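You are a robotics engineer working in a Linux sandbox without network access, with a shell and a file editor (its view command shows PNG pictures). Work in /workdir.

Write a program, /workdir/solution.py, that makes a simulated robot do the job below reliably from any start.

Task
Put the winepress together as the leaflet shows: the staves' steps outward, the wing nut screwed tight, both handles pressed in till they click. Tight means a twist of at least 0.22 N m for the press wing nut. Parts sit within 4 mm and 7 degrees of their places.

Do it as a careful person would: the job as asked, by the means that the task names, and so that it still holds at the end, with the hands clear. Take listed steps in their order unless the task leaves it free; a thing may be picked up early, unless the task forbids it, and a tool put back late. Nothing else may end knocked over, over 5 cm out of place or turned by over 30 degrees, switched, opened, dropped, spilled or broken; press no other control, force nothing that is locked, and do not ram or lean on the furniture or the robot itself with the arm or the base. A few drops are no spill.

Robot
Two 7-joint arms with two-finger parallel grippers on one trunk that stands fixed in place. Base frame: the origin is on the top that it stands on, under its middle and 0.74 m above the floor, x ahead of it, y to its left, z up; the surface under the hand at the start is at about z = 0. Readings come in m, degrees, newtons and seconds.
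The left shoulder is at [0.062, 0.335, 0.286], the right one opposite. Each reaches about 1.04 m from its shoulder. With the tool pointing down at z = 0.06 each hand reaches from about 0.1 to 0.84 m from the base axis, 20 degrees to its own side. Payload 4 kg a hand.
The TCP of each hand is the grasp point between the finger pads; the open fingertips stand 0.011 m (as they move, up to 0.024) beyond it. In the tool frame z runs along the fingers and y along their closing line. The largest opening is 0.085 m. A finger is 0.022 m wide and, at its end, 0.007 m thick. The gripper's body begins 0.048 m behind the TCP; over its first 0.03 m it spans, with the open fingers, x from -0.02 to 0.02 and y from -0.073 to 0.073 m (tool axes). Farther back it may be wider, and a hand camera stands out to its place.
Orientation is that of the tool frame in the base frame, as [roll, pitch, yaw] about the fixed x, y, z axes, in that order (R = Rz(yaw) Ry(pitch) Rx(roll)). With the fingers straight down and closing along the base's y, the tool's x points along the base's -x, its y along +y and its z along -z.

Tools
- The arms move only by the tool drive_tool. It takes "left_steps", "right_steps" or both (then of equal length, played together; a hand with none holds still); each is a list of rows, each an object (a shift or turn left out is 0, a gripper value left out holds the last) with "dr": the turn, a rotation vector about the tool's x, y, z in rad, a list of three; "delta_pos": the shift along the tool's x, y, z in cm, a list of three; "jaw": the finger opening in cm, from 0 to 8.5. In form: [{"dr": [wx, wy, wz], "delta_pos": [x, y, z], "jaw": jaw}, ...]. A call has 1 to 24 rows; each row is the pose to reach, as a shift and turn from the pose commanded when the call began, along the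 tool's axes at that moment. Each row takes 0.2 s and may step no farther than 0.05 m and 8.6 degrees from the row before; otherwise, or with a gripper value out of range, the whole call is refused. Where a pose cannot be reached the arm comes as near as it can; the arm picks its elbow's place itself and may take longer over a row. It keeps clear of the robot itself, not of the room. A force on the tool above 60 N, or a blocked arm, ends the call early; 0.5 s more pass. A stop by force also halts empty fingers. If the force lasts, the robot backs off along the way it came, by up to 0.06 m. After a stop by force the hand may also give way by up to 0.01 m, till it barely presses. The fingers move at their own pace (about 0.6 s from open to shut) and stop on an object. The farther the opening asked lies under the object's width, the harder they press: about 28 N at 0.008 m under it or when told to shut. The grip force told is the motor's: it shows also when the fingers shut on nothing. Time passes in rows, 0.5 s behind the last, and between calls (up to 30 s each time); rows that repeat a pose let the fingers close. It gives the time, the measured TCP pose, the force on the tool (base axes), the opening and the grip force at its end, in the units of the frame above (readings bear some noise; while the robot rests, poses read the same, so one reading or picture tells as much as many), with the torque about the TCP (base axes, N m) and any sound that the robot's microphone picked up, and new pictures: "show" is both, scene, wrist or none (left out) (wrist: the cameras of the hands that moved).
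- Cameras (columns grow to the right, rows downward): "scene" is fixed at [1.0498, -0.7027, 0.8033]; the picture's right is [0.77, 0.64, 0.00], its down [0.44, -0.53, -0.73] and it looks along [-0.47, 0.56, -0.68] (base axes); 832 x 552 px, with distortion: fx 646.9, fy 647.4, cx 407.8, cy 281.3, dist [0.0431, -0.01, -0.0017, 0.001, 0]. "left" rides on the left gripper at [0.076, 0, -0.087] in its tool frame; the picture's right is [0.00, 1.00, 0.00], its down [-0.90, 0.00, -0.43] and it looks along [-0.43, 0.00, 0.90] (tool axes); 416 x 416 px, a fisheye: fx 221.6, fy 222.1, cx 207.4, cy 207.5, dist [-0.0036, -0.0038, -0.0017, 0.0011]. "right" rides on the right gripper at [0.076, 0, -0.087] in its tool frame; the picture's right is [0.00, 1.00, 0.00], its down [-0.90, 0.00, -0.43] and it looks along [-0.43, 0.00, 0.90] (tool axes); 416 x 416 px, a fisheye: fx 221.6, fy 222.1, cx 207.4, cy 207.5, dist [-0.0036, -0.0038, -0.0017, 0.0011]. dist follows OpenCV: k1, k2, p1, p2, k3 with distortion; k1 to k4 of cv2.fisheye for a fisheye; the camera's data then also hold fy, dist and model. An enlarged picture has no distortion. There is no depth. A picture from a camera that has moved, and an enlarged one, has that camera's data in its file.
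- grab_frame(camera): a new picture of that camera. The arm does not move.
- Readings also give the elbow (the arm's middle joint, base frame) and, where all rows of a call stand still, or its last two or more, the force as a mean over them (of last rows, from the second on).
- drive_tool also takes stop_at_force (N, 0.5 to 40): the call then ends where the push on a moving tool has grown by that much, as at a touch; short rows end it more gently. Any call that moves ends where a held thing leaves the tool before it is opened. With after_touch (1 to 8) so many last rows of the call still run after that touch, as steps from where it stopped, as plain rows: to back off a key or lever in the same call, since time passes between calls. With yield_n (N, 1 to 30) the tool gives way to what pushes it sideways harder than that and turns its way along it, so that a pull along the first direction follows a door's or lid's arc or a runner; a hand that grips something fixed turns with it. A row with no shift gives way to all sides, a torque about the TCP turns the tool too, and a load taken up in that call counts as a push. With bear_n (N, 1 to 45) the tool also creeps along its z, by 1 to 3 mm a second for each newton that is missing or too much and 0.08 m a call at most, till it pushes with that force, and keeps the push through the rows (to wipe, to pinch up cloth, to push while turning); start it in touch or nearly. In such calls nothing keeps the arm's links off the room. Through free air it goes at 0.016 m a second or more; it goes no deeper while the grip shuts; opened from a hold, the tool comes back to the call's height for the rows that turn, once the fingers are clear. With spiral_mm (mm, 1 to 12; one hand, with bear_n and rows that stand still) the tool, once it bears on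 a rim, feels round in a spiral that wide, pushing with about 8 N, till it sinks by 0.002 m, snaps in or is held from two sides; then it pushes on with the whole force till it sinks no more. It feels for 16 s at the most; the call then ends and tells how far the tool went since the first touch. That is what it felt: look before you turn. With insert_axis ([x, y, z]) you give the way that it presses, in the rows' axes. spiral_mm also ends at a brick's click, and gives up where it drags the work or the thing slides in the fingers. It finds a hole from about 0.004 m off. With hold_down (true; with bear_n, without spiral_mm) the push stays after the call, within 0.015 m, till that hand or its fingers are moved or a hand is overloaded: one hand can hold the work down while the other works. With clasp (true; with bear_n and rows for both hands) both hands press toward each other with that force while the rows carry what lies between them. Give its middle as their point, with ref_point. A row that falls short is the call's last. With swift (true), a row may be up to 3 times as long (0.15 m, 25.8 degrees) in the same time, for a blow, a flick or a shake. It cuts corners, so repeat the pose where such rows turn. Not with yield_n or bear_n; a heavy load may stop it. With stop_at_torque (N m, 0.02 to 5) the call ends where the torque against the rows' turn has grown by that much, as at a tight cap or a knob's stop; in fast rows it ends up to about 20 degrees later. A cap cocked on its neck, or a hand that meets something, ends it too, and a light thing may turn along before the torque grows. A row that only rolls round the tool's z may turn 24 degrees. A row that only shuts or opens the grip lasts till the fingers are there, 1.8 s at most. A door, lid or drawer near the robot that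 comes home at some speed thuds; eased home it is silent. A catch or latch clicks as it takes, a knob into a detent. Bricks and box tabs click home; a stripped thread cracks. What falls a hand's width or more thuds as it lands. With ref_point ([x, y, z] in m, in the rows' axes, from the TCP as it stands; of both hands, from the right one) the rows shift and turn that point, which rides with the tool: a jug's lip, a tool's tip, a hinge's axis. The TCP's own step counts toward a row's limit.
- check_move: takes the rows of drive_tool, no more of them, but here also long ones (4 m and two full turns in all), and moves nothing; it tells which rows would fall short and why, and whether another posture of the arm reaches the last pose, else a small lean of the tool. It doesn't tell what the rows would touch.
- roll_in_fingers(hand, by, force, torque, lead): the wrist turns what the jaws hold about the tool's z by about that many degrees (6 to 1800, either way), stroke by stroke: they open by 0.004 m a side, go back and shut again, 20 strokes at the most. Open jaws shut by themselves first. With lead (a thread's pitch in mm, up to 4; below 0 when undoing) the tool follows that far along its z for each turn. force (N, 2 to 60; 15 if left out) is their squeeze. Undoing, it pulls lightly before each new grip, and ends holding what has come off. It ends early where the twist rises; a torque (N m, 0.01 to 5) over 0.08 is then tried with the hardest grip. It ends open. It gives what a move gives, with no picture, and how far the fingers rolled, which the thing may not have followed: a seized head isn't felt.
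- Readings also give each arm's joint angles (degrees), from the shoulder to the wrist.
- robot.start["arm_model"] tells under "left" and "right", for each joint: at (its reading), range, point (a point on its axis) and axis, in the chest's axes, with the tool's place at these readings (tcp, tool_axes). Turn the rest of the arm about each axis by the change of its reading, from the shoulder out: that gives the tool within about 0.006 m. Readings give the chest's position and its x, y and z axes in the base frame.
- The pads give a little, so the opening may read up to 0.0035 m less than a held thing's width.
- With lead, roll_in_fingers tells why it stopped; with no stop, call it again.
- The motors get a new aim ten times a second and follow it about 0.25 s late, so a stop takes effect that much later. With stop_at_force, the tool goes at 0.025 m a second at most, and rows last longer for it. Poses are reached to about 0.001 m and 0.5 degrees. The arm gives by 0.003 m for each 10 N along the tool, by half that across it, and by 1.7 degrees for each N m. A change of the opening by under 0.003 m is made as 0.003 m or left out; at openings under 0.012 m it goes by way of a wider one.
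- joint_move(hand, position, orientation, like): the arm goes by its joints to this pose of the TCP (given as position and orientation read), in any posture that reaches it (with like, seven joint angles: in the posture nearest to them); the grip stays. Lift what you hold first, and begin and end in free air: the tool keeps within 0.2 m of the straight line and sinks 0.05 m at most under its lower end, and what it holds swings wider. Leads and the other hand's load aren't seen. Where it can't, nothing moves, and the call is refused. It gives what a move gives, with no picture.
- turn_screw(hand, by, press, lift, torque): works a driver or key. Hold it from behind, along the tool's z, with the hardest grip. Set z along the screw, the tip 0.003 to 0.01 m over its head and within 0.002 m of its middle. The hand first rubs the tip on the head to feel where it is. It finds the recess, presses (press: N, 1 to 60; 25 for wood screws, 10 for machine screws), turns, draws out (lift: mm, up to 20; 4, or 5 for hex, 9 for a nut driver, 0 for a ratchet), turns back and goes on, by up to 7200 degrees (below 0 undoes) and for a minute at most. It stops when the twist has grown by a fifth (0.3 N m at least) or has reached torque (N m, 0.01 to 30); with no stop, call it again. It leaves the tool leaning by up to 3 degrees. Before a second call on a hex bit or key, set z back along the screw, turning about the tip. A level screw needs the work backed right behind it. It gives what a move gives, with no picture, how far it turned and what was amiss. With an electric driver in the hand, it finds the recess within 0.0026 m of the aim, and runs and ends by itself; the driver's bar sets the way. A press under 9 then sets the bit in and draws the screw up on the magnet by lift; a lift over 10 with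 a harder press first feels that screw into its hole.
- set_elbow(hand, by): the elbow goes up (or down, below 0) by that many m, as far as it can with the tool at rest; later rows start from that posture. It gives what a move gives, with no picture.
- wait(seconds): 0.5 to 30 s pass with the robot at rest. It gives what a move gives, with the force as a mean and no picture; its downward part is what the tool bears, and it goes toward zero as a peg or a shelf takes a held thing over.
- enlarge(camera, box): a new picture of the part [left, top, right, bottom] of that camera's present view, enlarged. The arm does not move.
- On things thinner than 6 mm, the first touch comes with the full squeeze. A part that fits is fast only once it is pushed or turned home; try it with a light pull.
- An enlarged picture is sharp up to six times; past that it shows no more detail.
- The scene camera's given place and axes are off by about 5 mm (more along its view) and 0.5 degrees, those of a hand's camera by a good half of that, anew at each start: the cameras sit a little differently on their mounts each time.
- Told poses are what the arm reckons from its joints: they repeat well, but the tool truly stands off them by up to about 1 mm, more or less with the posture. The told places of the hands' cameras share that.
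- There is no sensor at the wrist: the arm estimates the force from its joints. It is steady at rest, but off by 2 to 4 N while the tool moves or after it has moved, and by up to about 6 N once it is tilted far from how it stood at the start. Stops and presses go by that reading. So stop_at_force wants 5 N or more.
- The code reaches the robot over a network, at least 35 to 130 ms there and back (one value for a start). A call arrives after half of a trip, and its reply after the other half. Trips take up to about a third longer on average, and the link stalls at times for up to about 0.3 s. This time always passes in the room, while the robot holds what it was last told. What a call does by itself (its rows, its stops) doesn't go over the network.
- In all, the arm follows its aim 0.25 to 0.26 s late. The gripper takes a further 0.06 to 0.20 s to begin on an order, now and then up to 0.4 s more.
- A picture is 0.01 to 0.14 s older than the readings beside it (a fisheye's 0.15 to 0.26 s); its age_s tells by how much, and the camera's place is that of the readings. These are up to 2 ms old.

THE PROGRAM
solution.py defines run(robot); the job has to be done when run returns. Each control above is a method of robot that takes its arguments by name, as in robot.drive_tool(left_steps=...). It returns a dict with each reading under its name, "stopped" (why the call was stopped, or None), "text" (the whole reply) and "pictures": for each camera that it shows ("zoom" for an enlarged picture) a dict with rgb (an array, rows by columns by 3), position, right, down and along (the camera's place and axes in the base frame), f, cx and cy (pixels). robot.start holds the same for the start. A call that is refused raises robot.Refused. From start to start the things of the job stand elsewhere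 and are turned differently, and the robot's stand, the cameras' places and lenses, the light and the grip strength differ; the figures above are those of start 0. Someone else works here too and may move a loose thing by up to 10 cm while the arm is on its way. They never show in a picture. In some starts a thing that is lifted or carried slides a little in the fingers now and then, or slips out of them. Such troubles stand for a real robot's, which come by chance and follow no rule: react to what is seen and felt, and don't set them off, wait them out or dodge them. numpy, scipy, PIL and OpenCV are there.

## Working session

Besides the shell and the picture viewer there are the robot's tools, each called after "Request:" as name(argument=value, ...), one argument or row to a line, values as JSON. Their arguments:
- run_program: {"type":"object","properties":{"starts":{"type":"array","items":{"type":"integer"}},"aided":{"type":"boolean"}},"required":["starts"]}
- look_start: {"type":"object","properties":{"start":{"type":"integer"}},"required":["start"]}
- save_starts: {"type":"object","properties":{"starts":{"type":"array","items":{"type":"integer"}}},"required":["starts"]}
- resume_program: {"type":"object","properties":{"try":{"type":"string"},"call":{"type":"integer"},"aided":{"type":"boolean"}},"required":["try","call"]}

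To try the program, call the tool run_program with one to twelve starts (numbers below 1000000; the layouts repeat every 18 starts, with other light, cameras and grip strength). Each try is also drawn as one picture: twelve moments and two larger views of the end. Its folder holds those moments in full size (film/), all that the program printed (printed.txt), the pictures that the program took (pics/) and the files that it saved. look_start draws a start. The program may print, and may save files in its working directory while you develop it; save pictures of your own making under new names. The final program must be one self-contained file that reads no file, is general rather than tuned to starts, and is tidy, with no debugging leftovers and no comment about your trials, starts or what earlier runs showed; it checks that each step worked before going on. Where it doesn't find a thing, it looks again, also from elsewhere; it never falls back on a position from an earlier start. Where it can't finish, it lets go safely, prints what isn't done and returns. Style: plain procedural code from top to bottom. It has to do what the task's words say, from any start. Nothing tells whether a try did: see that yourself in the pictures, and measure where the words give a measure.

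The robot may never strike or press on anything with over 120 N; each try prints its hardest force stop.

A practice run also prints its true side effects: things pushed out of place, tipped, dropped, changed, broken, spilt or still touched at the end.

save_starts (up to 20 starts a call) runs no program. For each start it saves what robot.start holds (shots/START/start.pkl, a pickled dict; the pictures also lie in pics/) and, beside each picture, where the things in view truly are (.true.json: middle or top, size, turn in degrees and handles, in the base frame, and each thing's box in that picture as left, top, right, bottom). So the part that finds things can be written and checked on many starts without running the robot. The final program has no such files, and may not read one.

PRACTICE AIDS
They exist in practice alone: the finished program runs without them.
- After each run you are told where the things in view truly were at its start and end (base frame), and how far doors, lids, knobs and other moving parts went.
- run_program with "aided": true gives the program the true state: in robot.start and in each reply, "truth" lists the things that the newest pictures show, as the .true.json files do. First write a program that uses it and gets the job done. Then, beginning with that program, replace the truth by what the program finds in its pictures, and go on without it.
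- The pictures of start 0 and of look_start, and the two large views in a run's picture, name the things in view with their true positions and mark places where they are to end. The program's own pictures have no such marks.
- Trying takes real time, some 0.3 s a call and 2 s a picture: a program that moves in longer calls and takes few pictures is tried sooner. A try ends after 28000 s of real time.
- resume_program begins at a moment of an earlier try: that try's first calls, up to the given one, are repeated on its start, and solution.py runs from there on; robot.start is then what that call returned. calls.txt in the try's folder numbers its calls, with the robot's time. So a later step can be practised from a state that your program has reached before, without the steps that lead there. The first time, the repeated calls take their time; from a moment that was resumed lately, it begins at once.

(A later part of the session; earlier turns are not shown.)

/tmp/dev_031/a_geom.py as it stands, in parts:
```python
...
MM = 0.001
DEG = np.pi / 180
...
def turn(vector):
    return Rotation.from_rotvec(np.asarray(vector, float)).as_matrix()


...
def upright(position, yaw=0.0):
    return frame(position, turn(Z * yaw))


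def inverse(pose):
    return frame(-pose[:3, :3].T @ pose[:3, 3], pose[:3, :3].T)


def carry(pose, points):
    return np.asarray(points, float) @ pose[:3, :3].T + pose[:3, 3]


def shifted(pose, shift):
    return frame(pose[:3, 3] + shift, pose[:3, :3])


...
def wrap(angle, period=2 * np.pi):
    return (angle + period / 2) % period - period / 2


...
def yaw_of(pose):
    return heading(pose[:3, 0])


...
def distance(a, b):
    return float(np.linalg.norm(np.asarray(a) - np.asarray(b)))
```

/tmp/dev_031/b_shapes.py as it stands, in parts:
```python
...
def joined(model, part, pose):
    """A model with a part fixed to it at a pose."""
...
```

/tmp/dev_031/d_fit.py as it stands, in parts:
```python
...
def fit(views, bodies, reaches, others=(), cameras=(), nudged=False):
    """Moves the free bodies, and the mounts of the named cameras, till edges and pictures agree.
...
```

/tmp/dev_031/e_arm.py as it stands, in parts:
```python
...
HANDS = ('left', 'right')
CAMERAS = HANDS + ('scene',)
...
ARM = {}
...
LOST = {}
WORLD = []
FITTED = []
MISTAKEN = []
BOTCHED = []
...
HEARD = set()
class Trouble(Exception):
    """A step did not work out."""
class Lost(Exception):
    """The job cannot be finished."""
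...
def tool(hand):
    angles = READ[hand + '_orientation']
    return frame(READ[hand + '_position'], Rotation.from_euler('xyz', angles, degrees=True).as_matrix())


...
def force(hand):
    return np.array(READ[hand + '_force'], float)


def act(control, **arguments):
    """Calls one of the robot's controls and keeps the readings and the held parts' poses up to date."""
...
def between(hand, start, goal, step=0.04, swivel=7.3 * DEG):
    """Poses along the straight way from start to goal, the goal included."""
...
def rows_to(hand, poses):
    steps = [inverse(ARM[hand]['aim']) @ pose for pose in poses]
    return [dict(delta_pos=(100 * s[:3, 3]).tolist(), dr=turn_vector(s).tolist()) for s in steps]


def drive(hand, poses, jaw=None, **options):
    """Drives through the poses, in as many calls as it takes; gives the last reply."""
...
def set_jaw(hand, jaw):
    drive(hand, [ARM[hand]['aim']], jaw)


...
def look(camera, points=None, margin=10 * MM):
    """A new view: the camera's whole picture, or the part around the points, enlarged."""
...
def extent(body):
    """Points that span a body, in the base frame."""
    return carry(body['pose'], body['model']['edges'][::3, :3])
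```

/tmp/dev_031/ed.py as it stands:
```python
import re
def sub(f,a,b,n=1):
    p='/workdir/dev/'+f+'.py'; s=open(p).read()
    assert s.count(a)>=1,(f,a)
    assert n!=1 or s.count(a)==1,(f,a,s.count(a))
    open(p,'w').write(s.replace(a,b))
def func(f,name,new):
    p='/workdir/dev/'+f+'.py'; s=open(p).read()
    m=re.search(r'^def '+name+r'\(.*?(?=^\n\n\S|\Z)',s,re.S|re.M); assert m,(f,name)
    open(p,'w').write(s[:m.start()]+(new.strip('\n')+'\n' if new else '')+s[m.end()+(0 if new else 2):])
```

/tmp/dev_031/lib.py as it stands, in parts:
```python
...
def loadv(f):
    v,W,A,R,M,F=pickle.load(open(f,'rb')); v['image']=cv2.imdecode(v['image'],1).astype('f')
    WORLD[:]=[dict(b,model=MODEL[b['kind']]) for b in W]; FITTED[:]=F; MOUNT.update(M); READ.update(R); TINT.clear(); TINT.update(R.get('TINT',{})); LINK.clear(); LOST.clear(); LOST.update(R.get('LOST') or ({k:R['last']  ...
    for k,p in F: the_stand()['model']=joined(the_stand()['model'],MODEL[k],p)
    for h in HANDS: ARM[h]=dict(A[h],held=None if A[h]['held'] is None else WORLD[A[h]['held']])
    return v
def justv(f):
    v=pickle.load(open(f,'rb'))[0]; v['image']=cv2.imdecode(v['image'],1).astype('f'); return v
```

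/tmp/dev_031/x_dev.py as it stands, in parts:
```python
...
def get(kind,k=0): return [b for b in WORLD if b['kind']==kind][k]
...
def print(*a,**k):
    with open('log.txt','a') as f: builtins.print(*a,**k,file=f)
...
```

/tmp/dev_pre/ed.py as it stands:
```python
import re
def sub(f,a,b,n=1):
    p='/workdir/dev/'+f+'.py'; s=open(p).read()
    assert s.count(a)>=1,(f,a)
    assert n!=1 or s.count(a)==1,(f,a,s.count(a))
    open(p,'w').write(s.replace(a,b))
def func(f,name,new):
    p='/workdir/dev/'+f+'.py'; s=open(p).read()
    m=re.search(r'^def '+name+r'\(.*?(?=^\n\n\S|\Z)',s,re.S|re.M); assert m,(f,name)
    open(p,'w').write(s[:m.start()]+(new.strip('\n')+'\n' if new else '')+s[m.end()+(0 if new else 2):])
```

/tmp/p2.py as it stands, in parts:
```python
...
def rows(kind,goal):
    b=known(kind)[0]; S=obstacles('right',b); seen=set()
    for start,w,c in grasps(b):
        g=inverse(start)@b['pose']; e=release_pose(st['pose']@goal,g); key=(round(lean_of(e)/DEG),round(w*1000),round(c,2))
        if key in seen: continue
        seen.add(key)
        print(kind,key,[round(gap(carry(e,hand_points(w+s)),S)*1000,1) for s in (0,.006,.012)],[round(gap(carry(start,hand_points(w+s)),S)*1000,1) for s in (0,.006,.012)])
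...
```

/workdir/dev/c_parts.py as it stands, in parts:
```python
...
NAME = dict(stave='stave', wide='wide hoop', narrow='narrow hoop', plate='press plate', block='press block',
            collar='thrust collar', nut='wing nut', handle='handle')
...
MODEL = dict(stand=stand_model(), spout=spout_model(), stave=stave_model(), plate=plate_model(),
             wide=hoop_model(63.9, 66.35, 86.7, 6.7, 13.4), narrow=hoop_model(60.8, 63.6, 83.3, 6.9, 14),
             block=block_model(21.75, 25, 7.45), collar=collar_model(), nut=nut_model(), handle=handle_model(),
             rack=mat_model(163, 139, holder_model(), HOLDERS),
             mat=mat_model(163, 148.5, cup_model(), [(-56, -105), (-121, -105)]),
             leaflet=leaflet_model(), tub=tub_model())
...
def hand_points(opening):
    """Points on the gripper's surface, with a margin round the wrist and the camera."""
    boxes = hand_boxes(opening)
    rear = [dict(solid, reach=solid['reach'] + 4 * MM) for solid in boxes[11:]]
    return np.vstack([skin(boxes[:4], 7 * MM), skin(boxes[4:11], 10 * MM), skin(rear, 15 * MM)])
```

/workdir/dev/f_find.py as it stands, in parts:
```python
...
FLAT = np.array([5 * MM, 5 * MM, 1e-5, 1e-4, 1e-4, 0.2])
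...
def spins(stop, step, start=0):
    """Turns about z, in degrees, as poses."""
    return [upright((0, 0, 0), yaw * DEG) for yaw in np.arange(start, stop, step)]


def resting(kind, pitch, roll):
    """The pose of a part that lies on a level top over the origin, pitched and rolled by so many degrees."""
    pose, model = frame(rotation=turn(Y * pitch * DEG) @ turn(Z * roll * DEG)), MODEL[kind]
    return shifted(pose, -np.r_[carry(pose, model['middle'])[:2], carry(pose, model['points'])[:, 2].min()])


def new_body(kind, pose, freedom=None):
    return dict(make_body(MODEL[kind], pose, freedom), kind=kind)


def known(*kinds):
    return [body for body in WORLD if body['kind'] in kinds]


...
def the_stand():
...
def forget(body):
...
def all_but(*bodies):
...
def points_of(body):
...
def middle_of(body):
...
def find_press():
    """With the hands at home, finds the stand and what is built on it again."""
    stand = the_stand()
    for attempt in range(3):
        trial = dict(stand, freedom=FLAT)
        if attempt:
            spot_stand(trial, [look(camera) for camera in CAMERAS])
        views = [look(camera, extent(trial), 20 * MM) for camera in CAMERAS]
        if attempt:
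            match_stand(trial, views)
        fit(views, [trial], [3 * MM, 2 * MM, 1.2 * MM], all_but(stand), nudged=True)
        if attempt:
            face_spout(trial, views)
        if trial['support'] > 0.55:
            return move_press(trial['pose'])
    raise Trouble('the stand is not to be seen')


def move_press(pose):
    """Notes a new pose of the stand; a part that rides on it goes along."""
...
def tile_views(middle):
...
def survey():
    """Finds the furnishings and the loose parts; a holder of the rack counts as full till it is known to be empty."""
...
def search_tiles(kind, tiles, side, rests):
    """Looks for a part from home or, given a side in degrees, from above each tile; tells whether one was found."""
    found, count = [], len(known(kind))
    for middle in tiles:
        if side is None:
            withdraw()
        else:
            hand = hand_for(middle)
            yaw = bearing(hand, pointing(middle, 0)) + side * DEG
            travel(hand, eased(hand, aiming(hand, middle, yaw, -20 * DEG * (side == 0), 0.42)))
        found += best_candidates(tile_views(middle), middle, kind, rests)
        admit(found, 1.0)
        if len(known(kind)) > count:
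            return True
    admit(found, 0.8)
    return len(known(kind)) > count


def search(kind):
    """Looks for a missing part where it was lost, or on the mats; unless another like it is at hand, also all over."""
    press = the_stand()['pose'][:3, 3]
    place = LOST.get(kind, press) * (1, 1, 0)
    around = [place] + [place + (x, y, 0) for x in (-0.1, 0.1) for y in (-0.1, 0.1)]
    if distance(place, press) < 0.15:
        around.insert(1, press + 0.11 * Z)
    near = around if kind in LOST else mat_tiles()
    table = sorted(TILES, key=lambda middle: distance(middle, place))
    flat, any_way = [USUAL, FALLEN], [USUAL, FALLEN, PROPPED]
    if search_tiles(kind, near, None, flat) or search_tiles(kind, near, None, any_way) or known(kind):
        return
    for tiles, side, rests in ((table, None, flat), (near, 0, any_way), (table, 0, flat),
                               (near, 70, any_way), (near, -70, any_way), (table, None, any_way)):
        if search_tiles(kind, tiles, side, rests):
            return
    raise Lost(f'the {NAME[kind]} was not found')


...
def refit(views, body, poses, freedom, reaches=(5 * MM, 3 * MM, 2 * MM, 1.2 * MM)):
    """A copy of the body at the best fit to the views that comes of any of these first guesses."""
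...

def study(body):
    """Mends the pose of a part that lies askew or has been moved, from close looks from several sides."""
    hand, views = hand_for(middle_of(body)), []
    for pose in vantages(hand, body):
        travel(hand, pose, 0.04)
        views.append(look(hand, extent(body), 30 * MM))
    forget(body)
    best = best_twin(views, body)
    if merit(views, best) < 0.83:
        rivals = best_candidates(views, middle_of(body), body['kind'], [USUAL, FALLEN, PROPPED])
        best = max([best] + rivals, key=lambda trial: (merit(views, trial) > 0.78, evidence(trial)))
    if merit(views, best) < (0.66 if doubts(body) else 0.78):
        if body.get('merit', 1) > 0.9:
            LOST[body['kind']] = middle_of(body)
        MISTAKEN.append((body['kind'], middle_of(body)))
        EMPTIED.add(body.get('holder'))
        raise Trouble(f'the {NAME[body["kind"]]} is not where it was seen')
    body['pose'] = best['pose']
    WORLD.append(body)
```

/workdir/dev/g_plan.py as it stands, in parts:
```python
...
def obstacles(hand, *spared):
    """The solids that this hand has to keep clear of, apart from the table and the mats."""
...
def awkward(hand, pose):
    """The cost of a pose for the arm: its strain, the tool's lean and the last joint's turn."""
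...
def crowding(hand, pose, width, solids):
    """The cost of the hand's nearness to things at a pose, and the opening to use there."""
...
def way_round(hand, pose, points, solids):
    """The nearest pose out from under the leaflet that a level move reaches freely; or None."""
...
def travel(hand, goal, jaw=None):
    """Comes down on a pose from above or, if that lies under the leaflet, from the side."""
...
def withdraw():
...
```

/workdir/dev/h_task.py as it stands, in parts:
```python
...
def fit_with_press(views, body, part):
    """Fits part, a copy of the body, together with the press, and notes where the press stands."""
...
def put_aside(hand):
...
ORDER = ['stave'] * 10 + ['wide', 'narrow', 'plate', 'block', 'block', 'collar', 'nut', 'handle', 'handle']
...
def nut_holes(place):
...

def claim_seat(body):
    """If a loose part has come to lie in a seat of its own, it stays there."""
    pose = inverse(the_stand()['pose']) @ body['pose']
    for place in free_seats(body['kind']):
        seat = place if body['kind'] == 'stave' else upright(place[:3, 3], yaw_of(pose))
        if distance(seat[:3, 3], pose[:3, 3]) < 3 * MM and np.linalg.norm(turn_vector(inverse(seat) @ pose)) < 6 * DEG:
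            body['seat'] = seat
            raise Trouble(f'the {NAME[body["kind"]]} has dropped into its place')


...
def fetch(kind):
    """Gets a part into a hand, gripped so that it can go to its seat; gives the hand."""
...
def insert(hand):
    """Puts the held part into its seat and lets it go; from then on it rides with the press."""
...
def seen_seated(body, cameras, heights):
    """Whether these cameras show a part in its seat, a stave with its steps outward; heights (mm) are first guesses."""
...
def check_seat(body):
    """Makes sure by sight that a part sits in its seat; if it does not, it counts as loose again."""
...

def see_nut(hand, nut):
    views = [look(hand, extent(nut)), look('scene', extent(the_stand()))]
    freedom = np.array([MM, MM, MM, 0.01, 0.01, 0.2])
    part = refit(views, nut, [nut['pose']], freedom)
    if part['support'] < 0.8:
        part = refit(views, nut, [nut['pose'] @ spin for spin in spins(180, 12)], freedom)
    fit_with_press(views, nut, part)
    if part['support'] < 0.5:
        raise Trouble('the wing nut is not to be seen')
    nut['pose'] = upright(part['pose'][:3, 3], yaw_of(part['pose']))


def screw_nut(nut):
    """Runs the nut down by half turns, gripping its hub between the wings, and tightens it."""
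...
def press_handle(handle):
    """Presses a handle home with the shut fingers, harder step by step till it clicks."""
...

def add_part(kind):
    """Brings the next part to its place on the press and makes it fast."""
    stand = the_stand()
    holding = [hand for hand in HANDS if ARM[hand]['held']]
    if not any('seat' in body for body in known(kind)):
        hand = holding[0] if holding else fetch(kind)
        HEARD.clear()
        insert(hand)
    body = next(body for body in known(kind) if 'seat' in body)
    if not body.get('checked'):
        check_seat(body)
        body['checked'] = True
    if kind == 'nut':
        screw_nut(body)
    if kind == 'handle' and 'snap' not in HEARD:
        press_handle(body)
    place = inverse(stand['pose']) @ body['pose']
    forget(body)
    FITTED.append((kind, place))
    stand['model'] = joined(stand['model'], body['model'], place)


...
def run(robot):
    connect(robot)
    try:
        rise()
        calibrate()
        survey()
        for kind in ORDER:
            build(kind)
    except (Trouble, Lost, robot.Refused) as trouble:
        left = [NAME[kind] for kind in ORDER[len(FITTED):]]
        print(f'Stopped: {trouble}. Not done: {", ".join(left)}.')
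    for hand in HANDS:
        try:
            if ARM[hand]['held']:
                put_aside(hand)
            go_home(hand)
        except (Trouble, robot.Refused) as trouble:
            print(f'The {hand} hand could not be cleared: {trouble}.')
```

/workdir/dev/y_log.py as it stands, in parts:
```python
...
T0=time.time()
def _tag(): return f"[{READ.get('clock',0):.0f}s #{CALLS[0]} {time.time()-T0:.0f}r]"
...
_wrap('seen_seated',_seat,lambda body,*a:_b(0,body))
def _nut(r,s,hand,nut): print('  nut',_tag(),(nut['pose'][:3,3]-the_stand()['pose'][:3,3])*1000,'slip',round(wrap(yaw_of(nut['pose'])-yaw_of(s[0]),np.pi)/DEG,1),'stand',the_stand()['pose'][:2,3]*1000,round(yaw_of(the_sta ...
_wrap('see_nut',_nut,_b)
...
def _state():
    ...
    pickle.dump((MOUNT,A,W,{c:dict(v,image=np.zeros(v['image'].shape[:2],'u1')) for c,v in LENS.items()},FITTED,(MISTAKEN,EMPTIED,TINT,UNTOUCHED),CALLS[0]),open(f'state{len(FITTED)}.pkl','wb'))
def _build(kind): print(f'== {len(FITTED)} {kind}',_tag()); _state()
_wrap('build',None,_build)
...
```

```bash
cd /workdir; cat > /tmp/e6.py <<'EOF'
exec(open('/workdir/dev/ed.py').read())
sub('h_task','''        claim_seat(body)
        study(body)
        claim_seat(body)
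''','''        study(body)
        claim_seat(body)
''')
sub('h_task','''        search(kind)
    studied''','''        search(kind)
        for body in known(kind):
            claim_seat(body)
    studied''')
sub('f_find','''    """With the hands at home, finds the stand and what is built on it again."""''','''    """With the hands at home, finds the stand and what is built on it again; gives the views."""''')
sub('f_find','''            return move_press(trial['pose'])
''','''            move_press(trial['pose'])
            return views
''')
sub('h_task','''        withdraw()
        find_press()
        if not seen_seated(body, CAMERAS''','''        review_press()
        if not seen_seated(body, CAMERAS''')
func('h_task','see_nut','''
def see_nut(views, nut):
    """Sees how far the nut has turned and sunk; a handle that sits in it goes along."""
    freedom = np.array([MM, MM, MM, 0.01, 0.01, 0.2])
    part = refit(views, nut, [nut['pose']], freedom)
    if part['support'] < 0.8:
        part = refit(views, nut, [nut['pose'] @ spin for spin in spins(180, 12)], freedom)
    fit_with_press(views, nut, part)
    if part['support'] < 0.5:
        raise Trouble('the wing nut is not to be seen')
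    nut['pose'] = upright(part['pose'][:3, 3], yaw_of(part['pose']))
    holes = nut_holes(inverse(the_stand()['pose']) @ nut['pose'])
    for handle in known('handle'):
        if 'seat' in handle:
            handle['seat'] = min(holes, key=lambda hole: distance(hole[:3, 3], handle['seat'][:3, 3]))
            handle['pose'] = the_stand()['pose'] @ handle['seat']
''')
sub('h_task','        see_nut(hand, nut)\n',"        see_nut([look(hand, extent(nut)), look('scene', extent(the_stand()))], nut)\n")
func('h_task','add_part','''
def make_fast(body):
    """From now on a part counts as a piece of the press."""
    stand = the_stand()
    place = inverse(stand['pose']) @ body['pose']
    forget(body)
    FITTED.append((body['kind'], place))
    stand['model'] = joined(stand['model'], body['model'], place)


def unfasten(count):
    """The parts that were fitted after the first count are merely seated again; gives them."""
    stand = the_stand()
    parts = [dict(new_body(kind, stand['pose'] @ place), seat=place, checked=True, pressed=True)
             for kind, place in FITTED[count:]]
    WORLD.extend(parts)
    del FITTED[count:]
    stand['model'] = MODEL['stand']
    for kind, place in FITTED:
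        stand['model'] = joined(stand['model'], MODEL[kind], place)
    return parts


def review_press():
    """Steps back and looks at the press; a nut that has turned since it was tightened is to be tightened again."""
    withdraw()
    views, stand = find_press(), the_stand()
    parts = unfasten(ORDER.index('nut'))
    for nut in known('nut'):
        if nut.get('checked'):
            see_nut(views, nut)
            if parts and abs(wrap(yaw_of(nut['pose']) - yaw_of(stand['pose'] @ nut['seat']), np.pi)) > 1.5 * DEG:
                raise Trouble('the wing nut has turned since it was tightened')
    for part in parts:
        part['pose'] = stand['pose'] @ part['seat']
        make_fast(part)


def add_part(kind):
    """Brings the next part to its place on the press and makes it fast."""
    holding = [hand for hand in HANDS if ARM[hand]['held']]
    if not any('seat' in body for body in known(kind)):
        hand = holding[0] if holding else fetch(kind)
        HEARD.clear()
        insert(hand)
    body = next(body for body in known(kind) if 'seat' in body)
    if not body.get('checked'):
        check_seat(body)
        body['checked'] = True
    if kind == 'nut':
        screw_nut(body)
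    if kind == 'handle':
        if not body.get('pressed') and 'snap' not in HEARD:
            press_handle(body)
        review_press()
    make_fast(body)
''')
func('h_task','build','''
def build(count):
    """Adds parts till so many are fitted; after a mishap it steps back, looks at the press again and tries anew."""
    MISTAKEN.clear()
    BOTCHED.clear()
    for attempt in range(12):
        try:
            if attempt:
                review_press()
            for hand in HANDS:
                if ARM[hand]['held'] and (attempt % 3 == 2 or ARM[hand]['held']['kind'] != ORDER[len(FITTED)]):
                    put_aside(hand)
            if attempt % 4 == 3 and not any(ARM[hand]['held'] or 'seat' in body for hand in HANDS for body in WORLD):
                withdraw()
                survey()
            while len(FITTED) < count:
                add_part(ORDER[len(FITTED)])
            return
        except Trouble as trouble:
            print(f'Trying again: {trouble}.')
    raise Trouble(f'the {NAME[ORDER[len(FITTED)]]} could not be fitted')
''')
sub('h_task','''        for kind in ORDER:
            build(kind)
''','''        for count in range(1, len(ORDER) + 1):
            build(count)
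''')
sub('y_log',"def _nut(r,s,hand,nut):","def _nut(r,s,views,nut):")
sub('y_log',"def _build(kind): print(f'== {len(FITTED)} {kind}',_tag()); _state()","def _build(n): print(f'== {len(FITTED)} {ORDER[n-1]}',_tag()); _state()")
EOF
python3 /tmp/e6.py; cat > /tmp/t.py <<'EOF'
exec(open('/workdir/dev/lib.py').read())
import glob,multiprocessing as mp
sets=[]
for d in sorted(glob.glob('/workdir/runs/03[01]_start*')):
    for pat in('17_find_press','18_find_press','19_run'):
        fs=sorted(glob.glob(d+f'/v*_{pat}_*'))
        if len(fs)>=3: sets.append(fs[:3])
def job(tr):
    vs=[justv(f) for f in tr[:2]]+[loadv(tr[2])]
    for v in vs: v['nudge']=np.zeros(6)
    st=the_stand(); trial=dict(st,freedom=FLAT); fit(vs,[trial],[3*MM,2*MM,1.2*MM],all_but(st),nudged=True); move_press(trial['pose'])
    parts=unfasten(16); nut=parts[0]; rec=[]; f0=globals()['fit_with_press']
    def f2(views,body,part): f0(views,body,part); rec.append(part['support'])
    globals()['fit_with_press']=f2
    try: see_nut(vs,nut)
    except Trouble as t: print(t)
    globals()['fit_with_press']=f0
    return f"{tr[0][14:45]} stand {trial['support']:.2f} nut {rec[0]:.2f} turn {wrap(yaw_of(nut['pose'])-yaw_of(st['pose']@nut['seat']),np.pi)/DEG:.2f} d {(nut['pose']-st['pose']@nut['seat'])[:3,3]*1000}"
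with mp.Pool(2) as p: print('\n'.join(p.map(job,sets)))
EOF
OMP_NUM_THREADS=1 python3 /tmp/t.py
```

```text
030_start18/v0739_19_run_left.p stand 0.81 nut 0.94 turn 0.25 d [-0.12 -0.22 -0.19]
030_start20/v0740_19_run_left.p stand 0.71 nut 0.83 turn 0.14 d [-0.56 -0.37 -0.55]
030_start22/v0824_19_run_left.p stand 0.76 nut 0.85 turn 0.04 d [-0.02  0.1  -0.25]
030_start29/v0737_19_run_left.p stand 0.75 nut 0.93 turn -0.65 d [-0.14  0.01 -0.24]
030_start30/v0728_19_run_left.p stand 0.76 nut 0.89 turn 0.01 d [0.02 0.28 0.03]
030_start32/v0817_18_find_press stand 0.77 nut 0.92 turn 0.14 d [-0.34 -0.32 -0.41]
030_start32/v0894_19_run_left.p stand 0.78 nut 0.90 turn -0.06 d [-0.41 -0.51 -0.41]
030_start33/v0735_18_find_press stand 0.72 nut 0.90 turn -0.06 d [-0.28  0.83 -0.7 ]
030_start33/v0870_19_run_left.p stand 0.72 nut 0.88 turn -0.01 d [-0.24  0.66 -0.61]
030_start34/v0671_17_find_press stand 0.80 nut 0.94 turn 0.02 d [-0.31  0.09 -0.32]
030_start34/v0721_18_find_press stand 0.80 nut 0.93 turn -0.09 d [-0.35  0.07 -0.34]
030_start34/v0741_19_run_left.p stand 0.78 nut 0.92 turn 0.10 d [-0.37  0.13 -0.38]
031_start19/v0875_17_find_press stand 0.68 nut 0.82 turn 13.99 d [-0.33 -0.17 -0.32]
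031_start21/v1077_17_find_press stand 0.83 nut 0.95 turn 0.02 d [-0.14 -0.02  0.01]
031_start21/v1188_19_run_left.p stand 0.79 nut 0.89 turn 0.23 d [-0.19 -0.13 -0.09]
031_start23/v0825_18_find_press stand 0.71 nut 0.77 turn 0.08 d [-0.23 -0.   -0.26]
031_start24/v0761_19_run_left.p stand 0.76 nut 0.93 turn -0.11 d [-0.35  0.68 -0.61]
031_start25/v0779_19_run_left.p stand 0.80 nut 0.92 turn 0.29 d [-0.29  0.06  0.03]
031_start26/v0723_19_run_left.p stand 0.69 nut 0.77 turn -0.44 d [-0.29 -0.01 -0.36]
031_start27/v0754_19_run_left.p stand 0.80 nut 0.97 turn 0.18 d [0.08 0.25 0.1 ]
031_start28/v0740_19_run_left.p stand 0.74 nut 0.86 turn -0.23 d [-0.    0.51 -0.35]
031_start31/v0732_19_run_left.p stand 0.75 nut 0.87 turn 0.29 d [-0.42 -0.16 -0.33]
031_start35/v1443_19_run_left.p stand 0.72 nut 0.84 turn -0.36 d [-0.03 -0.03 -0.3 ]
031_start50/v0751_18_find_press stand 0.80 nut 0.92 turn -0.13 d [-0.49 -0.33 -0.48]
031_start50/v0812_19_run_left.p stand 0.78 nut 0.91 turn 0.13 d [-0.55 -0.47 -0.62]
```

```bash
cd /workdir; cp dev/z_drop.py dev/z_drop_old.py; cat > dev/z_drop.py <<'EOF'


RNG=np.random.RandomState(); LEFT=[None]; SNAP=[]
EARLY=RNG.rand()<.6
OVER={}; WAY=set()
if EARLY:
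    OVER[int(RNG.randint(1,10))]=RNG.uniform(0,.03)
    if RNG.rand()<.7: OVER[int(RNG.choice([10,11]))]=RNG.uniform(0,.04)
    if RNG.rand()<.8: OVER[12]=RNG.uniform(0,.03)
    if RNG.rand()<.5: OVER[int(RNG.choice([13,14]))]=RNG.uniform(0,.04)
else:
    WAY={int(k) for k in RNG.permutation(10)[:2]}
    OVER[int(RNG.choice([15,16,16,14]))]=RNG.uniform(0,.02)
TURN={int(RNG.choice([17,18]))}; LEAF={17,18}-TURN
def _in(name):
    f=sys._getframe(1)
    while f:
        if f.f_code.co_name==name: return True
        f=f.f_back
def _drop(hand,poses,i):
    arm=ARM[hand]; k=len(FITTED); part=(poses+poses[-1:]*2)[:i+3]; rows=rows_to(hand,part); rows[i]['jaw']=min(8.5,100*arm['width']+.6)
    lost=arm['held']; act('drive_tool',**{hand+'_steps':rows}); arm['aim']=tool(hand); arm['held']=None
    forget(lost); LOST[lost['kind']]=middle_of(lost); print('DROP',k,lost['kind'],_tag(),middle_of(lost)*1000,'low',round(points_of(lost)[:,2].min()*1000),'r',round(distance(middle_of(lost)[:2],the_stand()['pose'][:2,3])*1000))
    SNAP.append(k)
    raise Trouble('dropped on purpose')
_go0=go
def go(hand,*goals,jaw=None,step=0.04):
    arm=ARM[hand]; k=len(FITTED)
    if arm['held'] and goals and (k in WAY and _in('cross') or k in OVER and _in('insert')):
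        poses,start=[],arm['aim']
        for g in goals: poses+=between(hand,start,g,min(step,.02)); start=g
        prev=arm['aim']
        if LEFT[0] is None: LEFT[0]=RNG.uniform(0.015,0.2)
        for i,p in enumerate(poses[:21]):
            LEFT[0]-=distance(p[:3,3],prev[:3,3]); prev=p
            if k in WAY and LEFT[0]<0: WAY.discard(k); _drop(hand,poses,i)
            r=distance((p@arm['grip'])[:2,3],the_stand()['pose'][:2,3])
            if k in OVER and r<OVER[k]+(.058 if k<10 else .003): del OVER[k]; _drop(hand,poses,i)
    return _go0(hand,*goals,jaw=jaw,step=step)
_fp0=find_press
def find_press():
    v=_fp0()
    if SNAP:
        m=LOST[ORDER[len(FITTED)]]*(1,1,0); w=tile_views(m+.05*Z)
        cv2.imwrite(f'drop{SNAP.pop():02d}.jpg',np.hstack([cv2.resize(np.clip(x['image'],0,255).astype('u1')[...,::-1],(416,416)) for x in w]))
    return v
_pi0=push_in
def push_in(hand,end,slack):
    r=_pi0(hand,end,slack); k=len(FITTED)
    if r and k in TURN:
        TURN.clear(); c=the_stand()['pose'][:3,3]; p=ARM[hand]['held']['pose'][:3,3]; a=RNG.uniform(8,20)*DEG; A=ARM[hand]['aim']
        drive(hand,[shifted(A,turn(Z*s)@(p-c)-(p-c)) for s in list(np.linspace(0,a,10))+[a,a-4*DEG,a-4*DEG]]); print('TURNED',k,round(a/DEG),_tag(),force(hand))
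    return r
_ins0=insert
def insert(hand):
    k=len(FITTED); arm=ARM[hand]
    if k in LEAF and known('leaflet'):
        LEAF.clear(); L=known('leaflet')[0]['pose']; side=1 if hand=='left' else -1; body=arm['held']
        for _ in range(200):
            spot=carry(L,(RNG.uniform(-.13,-.02),side*RNG.uniform(.225,.25),0)); goal=shifted(upright((0,0,0),RNG.uniform(0,6.28))@resting('handle',84,0),spot+.005*Z)
            end=goal@inverse(arm['grip'])
            if awkward(hand,end)<9 and crowding(hand,end,arm['width'],obstacles(hand))[0]<.5 and way_round(hand,shifted(end,.02*Z),hand_points(.04),obstacles(hand)) is not None:
                travel(hand,shifted(end,.02*Z)); go(hand,end); arm['held']=None; set_jaw(hand,arm['width']+.006); go(hand,shifted(end,.02*Z))
                forget(body); LOST['handle']=middle_of(body); print('LEAF',k,carry(inverse(L),spot)*1000,_tag()); SNAP.append(k)
                raise Trouble('laid by the leaflet')
    return _ins0(hand)
def _limit(name):
    f=globals()[name]
    def g(*a):
        if time.time()-T0>LIMIT: raise Lost('test time is up')
        return f(*a)
    globals()[name]=g
LIMIT=6300
for n in('add_part','search_tiles','plan_take'): _limit(n)
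_build0=build
def build(count):
    LEFT[0]=None
    _build0(count)
EOF
EXTRA=z_drop dev/mk; awk 'length>120{print FILENAME": "FNR}' dev/[a-h]_*.py
```

```text
2477 lines
```

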